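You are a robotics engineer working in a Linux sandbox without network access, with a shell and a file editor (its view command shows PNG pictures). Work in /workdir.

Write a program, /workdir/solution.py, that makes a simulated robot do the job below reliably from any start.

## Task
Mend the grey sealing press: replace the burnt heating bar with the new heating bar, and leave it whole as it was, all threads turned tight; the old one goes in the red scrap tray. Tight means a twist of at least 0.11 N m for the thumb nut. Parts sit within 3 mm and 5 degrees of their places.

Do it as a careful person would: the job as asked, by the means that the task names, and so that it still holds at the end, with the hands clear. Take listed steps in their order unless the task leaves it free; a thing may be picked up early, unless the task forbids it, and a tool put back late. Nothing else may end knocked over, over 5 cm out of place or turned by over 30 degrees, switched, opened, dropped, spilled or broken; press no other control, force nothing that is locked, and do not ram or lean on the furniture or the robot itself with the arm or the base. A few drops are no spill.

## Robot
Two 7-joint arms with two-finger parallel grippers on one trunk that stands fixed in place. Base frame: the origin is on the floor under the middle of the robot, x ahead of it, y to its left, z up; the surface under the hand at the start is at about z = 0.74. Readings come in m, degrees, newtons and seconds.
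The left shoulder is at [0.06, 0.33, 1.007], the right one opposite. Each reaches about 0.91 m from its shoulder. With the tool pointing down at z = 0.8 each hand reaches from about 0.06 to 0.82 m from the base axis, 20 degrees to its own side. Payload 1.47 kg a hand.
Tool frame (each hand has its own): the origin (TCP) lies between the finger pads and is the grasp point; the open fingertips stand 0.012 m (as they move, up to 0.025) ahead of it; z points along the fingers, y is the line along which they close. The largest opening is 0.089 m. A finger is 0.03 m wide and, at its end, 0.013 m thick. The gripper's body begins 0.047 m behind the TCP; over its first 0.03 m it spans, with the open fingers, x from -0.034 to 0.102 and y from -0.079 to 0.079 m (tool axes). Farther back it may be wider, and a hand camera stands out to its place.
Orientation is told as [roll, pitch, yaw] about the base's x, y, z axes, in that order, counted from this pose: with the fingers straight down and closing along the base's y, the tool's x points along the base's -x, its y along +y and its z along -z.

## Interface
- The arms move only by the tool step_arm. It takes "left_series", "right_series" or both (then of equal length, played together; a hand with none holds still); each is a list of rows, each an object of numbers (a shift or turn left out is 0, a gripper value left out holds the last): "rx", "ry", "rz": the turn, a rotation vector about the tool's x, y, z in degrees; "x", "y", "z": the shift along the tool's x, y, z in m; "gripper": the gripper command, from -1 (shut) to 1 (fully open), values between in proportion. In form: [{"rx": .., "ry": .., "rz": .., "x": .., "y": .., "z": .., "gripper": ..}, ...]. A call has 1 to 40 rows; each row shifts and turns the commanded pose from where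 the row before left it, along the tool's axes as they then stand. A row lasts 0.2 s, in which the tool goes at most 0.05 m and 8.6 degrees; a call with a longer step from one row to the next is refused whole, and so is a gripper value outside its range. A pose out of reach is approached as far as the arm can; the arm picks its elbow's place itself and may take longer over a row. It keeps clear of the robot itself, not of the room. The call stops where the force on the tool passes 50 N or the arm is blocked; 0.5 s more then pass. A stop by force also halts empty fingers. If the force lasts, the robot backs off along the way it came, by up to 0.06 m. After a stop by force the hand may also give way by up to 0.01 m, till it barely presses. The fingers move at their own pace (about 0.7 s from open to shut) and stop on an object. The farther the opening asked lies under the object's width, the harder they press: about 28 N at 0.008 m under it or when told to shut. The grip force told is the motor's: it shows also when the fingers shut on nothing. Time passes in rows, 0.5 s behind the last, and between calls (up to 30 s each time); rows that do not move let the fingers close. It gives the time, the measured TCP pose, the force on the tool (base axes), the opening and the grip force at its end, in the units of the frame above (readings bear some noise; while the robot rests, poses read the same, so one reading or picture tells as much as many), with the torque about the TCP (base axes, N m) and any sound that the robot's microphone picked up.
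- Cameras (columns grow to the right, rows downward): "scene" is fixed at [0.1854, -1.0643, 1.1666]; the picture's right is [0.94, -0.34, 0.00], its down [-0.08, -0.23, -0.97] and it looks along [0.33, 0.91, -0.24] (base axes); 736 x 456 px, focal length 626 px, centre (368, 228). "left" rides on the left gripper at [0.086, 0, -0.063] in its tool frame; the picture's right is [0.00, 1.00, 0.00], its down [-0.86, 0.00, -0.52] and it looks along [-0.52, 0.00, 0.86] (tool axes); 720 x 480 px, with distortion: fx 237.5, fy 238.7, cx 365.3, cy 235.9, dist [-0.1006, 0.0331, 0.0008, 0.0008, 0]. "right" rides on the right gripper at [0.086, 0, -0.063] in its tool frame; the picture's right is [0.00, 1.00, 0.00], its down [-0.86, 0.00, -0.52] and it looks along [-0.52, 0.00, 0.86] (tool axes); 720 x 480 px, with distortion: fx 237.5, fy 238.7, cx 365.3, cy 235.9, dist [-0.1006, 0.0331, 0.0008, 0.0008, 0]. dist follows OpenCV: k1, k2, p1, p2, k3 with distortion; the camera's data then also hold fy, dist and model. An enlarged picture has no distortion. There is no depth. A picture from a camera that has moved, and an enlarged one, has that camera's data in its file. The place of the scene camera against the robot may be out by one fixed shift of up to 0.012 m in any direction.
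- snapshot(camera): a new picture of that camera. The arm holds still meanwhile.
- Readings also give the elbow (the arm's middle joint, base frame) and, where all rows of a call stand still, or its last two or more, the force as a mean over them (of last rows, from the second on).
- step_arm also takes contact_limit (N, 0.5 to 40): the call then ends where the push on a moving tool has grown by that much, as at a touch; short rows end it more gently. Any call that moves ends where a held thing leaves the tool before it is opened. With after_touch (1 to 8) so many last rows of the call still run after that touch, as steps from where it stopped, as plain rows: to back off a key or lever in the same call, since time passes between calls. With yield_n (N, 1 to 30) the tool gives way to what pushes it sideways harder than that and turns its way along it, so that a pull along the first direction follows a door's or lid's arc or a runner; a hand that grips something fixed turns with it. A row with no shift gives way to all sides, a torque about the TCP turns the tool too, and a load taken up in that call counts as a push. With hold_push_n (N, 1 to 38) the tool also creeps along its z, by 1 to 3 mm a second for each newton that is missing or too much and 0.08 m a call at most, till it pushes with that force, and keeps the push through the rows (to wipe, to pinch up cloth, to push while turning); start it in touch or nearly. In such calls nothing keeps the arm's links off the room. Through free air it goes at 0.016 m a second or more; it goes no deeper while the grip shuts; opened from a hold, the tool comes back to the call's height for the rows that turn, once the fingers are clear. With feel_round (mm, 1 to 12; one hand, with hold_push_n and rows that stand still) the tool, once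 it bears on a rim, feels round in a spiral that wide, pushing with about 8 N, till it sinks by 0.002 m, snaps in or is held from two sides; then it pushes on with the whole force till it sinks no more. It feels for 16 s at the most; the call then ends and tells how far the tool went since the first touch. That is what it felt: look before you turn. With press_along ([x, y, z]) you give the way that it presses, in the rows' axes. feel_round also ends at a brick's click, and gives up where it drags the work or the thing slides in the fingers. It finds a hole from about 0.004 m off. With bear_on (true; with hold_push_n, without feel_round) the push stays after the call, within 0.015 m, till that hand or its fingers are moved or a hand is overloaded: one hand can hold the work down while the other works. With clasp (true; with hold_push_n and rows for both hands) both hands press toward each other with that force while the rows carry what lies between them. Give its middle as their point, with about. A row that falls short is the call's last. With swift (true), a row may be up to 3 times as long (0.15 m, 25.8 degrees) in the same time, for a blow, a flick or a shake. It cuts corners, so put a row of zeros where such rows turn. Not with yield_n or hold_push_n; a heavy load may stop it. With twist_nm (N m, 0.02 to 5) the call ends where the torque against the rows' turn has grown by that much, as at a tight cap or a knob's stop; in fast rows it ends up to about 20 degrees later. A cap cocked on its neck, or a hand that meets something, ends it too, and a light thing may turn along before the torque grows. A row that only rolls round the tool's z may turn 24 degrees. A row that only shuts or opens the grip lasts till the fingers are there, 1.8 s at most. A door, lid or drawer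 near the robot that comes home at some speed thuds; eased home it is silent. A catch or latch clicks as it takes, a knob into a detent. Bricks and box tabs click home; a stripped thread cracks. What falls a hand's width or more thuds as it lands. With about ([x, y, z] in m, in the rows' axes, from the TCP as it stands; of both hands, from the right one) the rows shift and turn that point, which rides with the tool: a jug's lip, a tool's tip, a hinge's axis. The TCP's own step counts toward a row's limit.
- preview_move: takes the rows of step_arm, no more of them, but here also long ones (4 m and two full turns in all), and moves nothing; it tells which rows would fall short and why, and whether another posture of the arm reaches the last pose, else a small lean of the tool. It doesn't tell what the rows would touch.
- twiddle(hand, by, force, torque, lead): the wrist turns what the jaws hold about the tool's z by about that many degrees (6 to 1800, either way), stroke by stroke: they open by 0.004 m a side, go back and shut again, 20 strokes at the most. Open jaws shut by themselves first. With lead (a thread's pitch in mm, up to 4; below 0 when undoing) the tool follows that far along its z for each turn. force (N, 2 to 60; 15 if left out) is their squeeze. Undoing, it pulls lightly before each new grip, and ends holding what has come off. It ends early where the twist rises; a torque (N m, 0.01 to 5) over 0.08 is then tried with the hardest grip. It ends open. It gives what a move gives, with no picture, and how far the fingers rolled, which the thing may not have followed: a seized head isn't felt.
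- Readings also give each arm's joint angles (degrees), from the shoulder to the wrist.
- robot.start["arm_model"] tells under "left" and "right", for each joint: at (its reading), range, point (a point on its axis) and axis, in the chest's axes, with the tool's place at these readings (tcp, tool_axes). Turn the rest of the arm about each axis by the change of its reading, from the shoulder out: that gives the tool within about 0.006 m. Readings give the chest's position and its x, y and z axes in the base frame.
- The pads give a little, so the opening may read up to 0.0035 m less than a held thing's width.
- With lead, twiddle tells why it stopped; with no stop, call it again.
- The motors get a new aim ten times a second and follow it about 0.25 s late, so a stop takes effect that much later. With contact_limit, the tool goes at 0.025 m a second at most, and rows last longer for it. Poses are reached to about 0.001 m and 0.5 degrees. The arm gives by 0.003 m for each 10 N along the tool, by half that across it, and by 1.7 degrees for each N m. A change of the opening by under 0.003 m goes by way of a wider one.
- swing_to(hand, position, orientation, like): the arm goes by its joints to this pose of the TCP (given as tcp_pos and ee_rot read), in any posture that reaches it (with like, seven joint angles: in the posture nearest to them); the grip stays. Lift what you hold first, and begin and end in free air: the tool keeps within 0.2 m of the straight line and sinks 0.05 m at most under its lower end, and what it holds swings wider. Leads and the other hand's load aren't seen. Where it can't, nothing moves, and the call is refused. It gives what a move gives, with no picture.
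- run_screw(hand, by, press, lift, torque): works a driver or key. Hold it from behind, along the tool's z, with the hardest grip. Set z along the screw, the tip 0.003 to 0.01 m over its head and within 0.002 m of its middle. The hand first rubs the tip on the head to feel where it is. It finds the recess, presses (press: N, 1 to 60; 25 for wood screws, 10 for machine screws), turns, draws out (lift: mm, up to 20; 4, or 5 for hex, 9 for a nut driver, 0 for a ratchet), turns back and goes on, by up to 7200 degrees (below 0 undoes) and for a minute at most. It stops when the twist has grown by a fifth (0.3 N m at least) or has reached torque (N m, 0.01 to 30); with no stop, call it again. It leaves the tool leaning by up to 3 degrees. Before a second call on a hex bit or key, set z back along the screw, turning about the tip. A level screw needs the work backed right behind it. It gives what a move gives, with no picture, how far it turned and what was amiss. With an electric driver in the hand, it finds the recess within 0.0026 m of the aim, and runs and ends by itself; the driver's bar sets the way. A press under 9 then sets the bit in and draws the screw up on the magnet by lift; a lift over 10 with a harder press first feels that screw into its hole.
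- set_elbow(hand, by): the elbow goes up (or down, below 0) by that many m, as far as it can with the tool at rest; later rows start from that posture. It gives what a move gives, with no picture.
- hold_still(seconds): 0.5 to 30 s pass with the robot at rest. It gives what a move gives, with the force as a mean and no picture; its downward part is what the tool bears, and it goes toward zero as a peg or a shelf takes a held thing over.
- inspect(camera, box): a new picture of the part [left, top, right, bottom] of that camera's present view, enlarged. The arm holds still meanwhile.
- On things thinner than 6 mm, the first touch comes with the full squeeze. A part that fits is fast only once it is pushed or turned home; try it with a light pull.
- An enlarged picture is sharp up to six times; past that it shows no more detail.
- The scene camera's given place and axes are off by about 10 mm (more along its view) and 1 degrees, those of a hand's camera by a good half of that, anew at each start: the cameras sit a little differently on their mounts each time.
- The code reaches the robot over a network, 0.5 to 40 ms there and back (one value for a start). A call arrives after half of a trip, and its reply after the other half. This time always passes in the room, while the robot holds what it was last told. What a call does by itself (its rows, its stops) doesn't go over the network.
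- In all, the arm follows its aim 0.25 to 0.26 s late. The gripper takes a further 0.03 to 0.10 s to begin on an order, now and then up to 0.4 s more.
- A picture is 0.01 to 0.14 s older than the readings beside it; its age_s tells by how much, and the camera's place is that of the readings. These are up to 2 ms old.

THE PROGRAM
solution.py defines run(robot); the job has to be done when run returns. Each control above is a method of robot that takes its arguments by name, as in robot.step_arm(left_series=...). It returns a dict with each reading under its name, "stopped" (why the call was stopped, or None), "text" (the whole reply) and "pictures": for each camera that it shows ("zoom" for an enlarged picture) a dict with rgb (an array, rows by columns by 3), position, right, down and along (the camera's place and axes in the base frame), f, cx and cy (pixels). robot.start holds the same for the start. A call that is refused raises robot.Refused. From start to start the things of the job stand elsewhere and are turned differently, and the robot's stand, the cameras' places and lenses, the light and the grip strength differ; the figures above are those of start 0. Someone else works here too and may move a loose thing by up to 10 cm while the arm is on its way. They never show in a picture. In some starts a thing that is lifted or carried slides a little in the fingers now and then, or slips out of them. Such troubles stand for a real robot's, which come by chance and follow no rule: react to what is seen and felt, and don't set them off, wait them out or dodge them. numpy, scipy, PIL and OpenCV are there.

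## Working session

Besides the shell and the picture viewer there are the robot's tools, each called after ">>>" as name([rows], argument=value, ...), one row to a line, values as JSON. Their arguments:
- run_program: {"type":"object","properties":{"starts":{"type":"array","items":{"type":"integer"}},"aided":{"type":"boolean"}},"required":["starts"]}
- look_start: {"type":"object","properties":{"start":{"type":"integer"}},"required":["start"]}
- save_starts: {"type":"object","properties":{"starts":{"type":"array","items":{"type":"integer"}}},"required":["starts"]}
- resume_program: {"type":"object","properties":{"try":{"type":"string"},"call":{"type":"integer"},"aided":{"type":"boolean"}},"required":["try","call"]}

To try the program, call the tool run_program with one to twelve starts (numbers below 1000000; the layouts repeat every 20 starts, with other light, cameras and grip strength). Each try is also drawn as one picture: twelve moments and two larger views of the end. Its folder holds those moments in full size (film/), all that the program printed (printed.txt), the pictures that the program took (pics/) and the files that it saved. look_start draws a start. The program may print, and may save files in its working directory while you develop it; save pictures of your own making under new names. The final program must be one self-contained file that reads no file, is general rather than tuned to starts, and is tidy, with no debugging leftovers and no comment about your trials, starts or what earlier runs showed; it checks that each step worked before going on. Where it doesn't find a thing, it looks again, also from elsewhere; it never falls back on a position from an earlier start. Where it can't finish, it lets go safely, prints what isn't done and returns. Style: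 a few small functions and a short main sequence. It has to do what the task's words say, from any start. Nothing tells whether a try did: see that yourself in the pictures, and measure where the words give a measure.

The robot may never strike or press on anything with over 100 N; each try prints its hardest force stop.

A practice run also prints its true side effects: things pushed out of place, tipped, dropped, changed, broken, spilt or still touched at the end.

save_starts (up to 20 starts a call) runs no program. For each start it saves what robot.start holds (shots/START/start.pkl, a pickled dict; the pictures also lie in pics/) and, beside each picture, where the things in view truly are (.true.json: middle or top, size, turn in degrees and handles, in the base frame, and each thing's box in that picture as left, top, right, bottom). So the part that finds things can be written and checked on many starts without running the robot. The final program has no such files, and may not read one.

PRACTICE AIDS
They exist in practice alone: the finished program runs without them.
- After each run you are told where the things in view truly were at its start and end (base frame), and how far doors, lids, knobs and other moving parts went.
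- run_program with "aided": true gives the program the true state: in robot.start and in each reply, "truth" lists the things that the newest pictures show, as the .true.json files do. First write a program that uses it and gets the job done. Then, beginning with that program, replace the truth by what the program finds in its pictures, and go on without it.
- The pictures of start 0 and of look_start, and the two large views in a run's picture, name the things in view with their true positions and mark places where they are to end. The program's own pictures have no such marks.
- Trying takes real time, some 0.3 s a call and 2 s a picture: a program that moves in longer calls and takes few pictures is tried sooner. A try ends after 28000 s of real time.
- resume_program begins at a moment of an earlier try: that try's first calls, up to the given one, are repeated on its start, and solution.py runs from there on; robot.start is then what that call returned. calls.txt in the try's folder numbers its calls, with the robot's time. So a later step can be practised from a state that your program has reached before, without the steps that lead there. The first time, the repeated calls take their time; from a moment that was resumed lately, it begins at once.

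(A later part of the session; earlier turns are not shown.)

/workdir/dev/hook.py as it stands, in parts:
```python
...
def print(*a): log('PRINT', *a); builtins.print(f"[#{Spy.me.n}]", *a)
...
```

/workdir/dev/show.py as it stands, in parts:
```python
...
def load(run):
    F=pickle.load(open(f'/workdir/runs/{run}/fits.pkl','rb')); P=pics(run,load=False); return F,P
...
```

View /workdir/m.png

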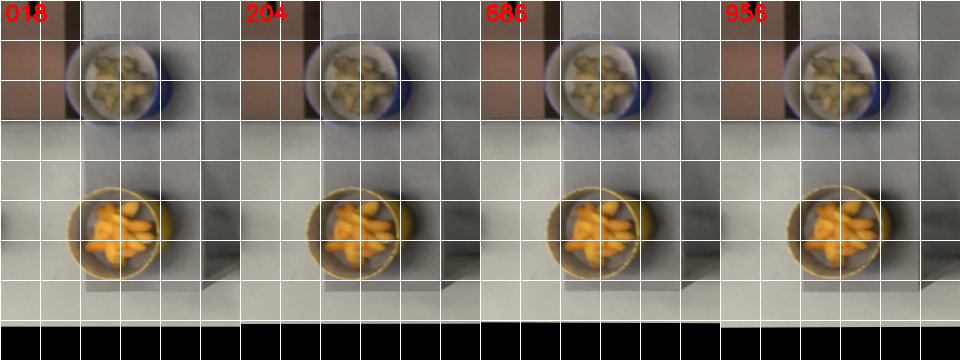

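```bash
cd /workdir; grep -n "swing\|elbow" runs/045_start1017/calls.txt; sed -n 680,760p runs/045_start1017/calls.txt | grep -v "inspect\|hold" | tr '\n' ';' | sed 's/ s step_arm//g'; echo; python - <<'E'
import pickle,glob,re,numpy as np
from scipy.spatial.transform import Rotation as Rt
st=pickle.load(open(sorted(glob.glob('shots/*/start.pkl'))[0],'rb'))
M=st['arm_model']; print(M['left'].keys() if isinstance(M['left'],dict) else type(M['left'])); 
print(str(M['left'])[:1500]); print(st['left_elbow'],st['chest position'])
E
```

```text
20:20 18.3 s swing_to
22:22 24.4 s swing_to
30:30 45.1 s swing_to
46:46 84.2 s swing_to
164:164 259.4 s swing_to
709:709 985.7 s swing_to
869:869 1222.0 s swing_to
949:949 1342.0 s swing_to
681 936.5;684 938.5;687 943.0;688 945.3;691 947.4;694 951.4;695 954.7;696 955.9;697 960.6;698 961.3;699 963.2;700 964.1;701 966.1;702 970.0;703 971.6;704 974.0;705 975.0;706 977.1;707 978.2;708 982.2;709 985.7 s swing_to;710 988.4;713 991.1;716 993.0;719 997.2;722 999.9;725 1003.2;729 1005.3;733 1010.0;736 1012.7;739 1014.8;740 1015.9;741 1020.6;742 1021.4;743 1023.3;744 1024.4;745 1026.3;746 1029.3;747 1031.0;750 1032.8;751 1033.8;752 1034.5;753 1035.2;754 1038.2;755 1039.1;756 1040.5;757 1041.6;758 1043.5;
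dict_keys(['at', 'range', 'point', 'axis', 'slides', 'tcp', 'tool_axes'])
{'at': [74.44, -28.69, -53.94, 122.36, -23.52, 76.65, -150.11], 'range': [[-175.0, 175.0], [-116.0, 118.0], [-175.0, 175.0], [-3.0, 181.0], [-175.0, 175.0], [-95.0, 178.0], [-175.0, 175.0]], 'point': [[0.06, 0.33, 0.0], [0.06, 0.33, 0.0], [0.0223, 0.4655, 0.257], [0.0704, 0.4508, 0.2719], [0.389, 0.3035, 0.262], [0.389, 0.3035, 0.262], [0.455, 0.2656, 0.165]], 'axis': [[0.0, 0.0, -1.0], [0.9633, 0.2683, 0.0], [0.1288, -0.4625, -0.8772], [0.3768, 0.8411, -0.3881], [-0.8438, 0.4845, 0.2308], [0.498, 0.8672, 0.0002], [-0.0002, -0.0002, 1.0]], 'slides': [False, False, False, False, False, False, False], 'tcp': [0.455, 0.2657, 0.0152], 'tool_axes': [[-1.0, -0.0004, -0.0002], [-0.0004, 1.0, 0.0002], [0.0002, 0.0002, -1.0]]}
[0.0693, 0.4509, 1.2796] [-0.0001, -0.0002, 1.0069]
```

```bash
cd /workdir; cat > dev/elb.py <<'E'
import pickle,glob,re,sys,numpy as np
from scipy.spatial.transform import Rotation as Rt
st=pickle.load(open(sorted(glob.glob('/workdir/shots/*/start.pkl'))[0],'rb'))
def elbow(side,q):
    M=st['arm_model'][side]; p=np.array(M['point'][3])
    for i in (2,1,0):
        o=np.array(M['point'][i]); p=o+Rt.from_rotvec(np.radians(q[i]-M['at'][i])*np.array(M['axis'][i])).apply(p-o)
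    return p+[0,0,1.007]
for f in sorted(sum((glob.glob(f'/workdir/runs/{r}_*/log.txt') for r in sys.argv[1:]),[])):
    low=[]
    for l in open(f):
        m=re.match(r'\s+#(\d+) t=\S+ ([lr]) .*p=\[([^\]]*)\] r=\[([^\]]*)\].*q=\[([^\]]*)\]',l)
        if m:
            q=np.array(m[5].split(),float); e=elbow('left' if m[2]=='l' else 'right',q)
            low.append((round(e[2],3),m[1],m[2],e.round(2).tolist(),' '.join(m[3].split()),' '.join(m[4].split()),q.tolist()))
    if low and min(low)[0]<1.08: print(f.split('/')[-2],min(low))
E
python dev/elb.py 03{5,6,7,8,9} 040 041 042 044
```

```text
035_start264 (np.float64(1.069), '608', 'l', [0.03, 0.04, 1.07], '0.4754 0.0247 0.7732', '-0.1 60.1 159.8', [105.9, 72.8, -60.2])
035_start270 (np.float64(1.067), '445', 'r', [0.08, -0.62, 1.07], '0.3613 -0.4498 1.058', '-0.1 0. -60.2', [-93.7, 85.9, 138.2])
035_start275 (np.float64(1.026), '453', 'l', [0.13, 0.62, 1.03], '0.36 0.4521 1.059', '0.1 0.1 60.1', [97.7, -94.7, -35.5])
036_start283 (np.float64(1.063), '646', 'r', [0.33, -0.21, 1.06], '0.7097 -0.1142 0.8908', '0.1 -15.5 -93.2', [22.0, 69.1, 8.2])
041_start441 (np.float64(1.049), '271', 'r', [0.26, -0.55, 1.05], '0.494 -0.0869 0.7656', '-0.1 60.2 -115.2', [-57.8, 78.0, 67.9])
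042_start472 (np.float64(1.064), '571', 'l', [0.04, 0.04, 1.06], '0.5053 0.1421 0.7697', '-0.3 50.2 -175.3', [104.6, 76.4, -76.7])
```

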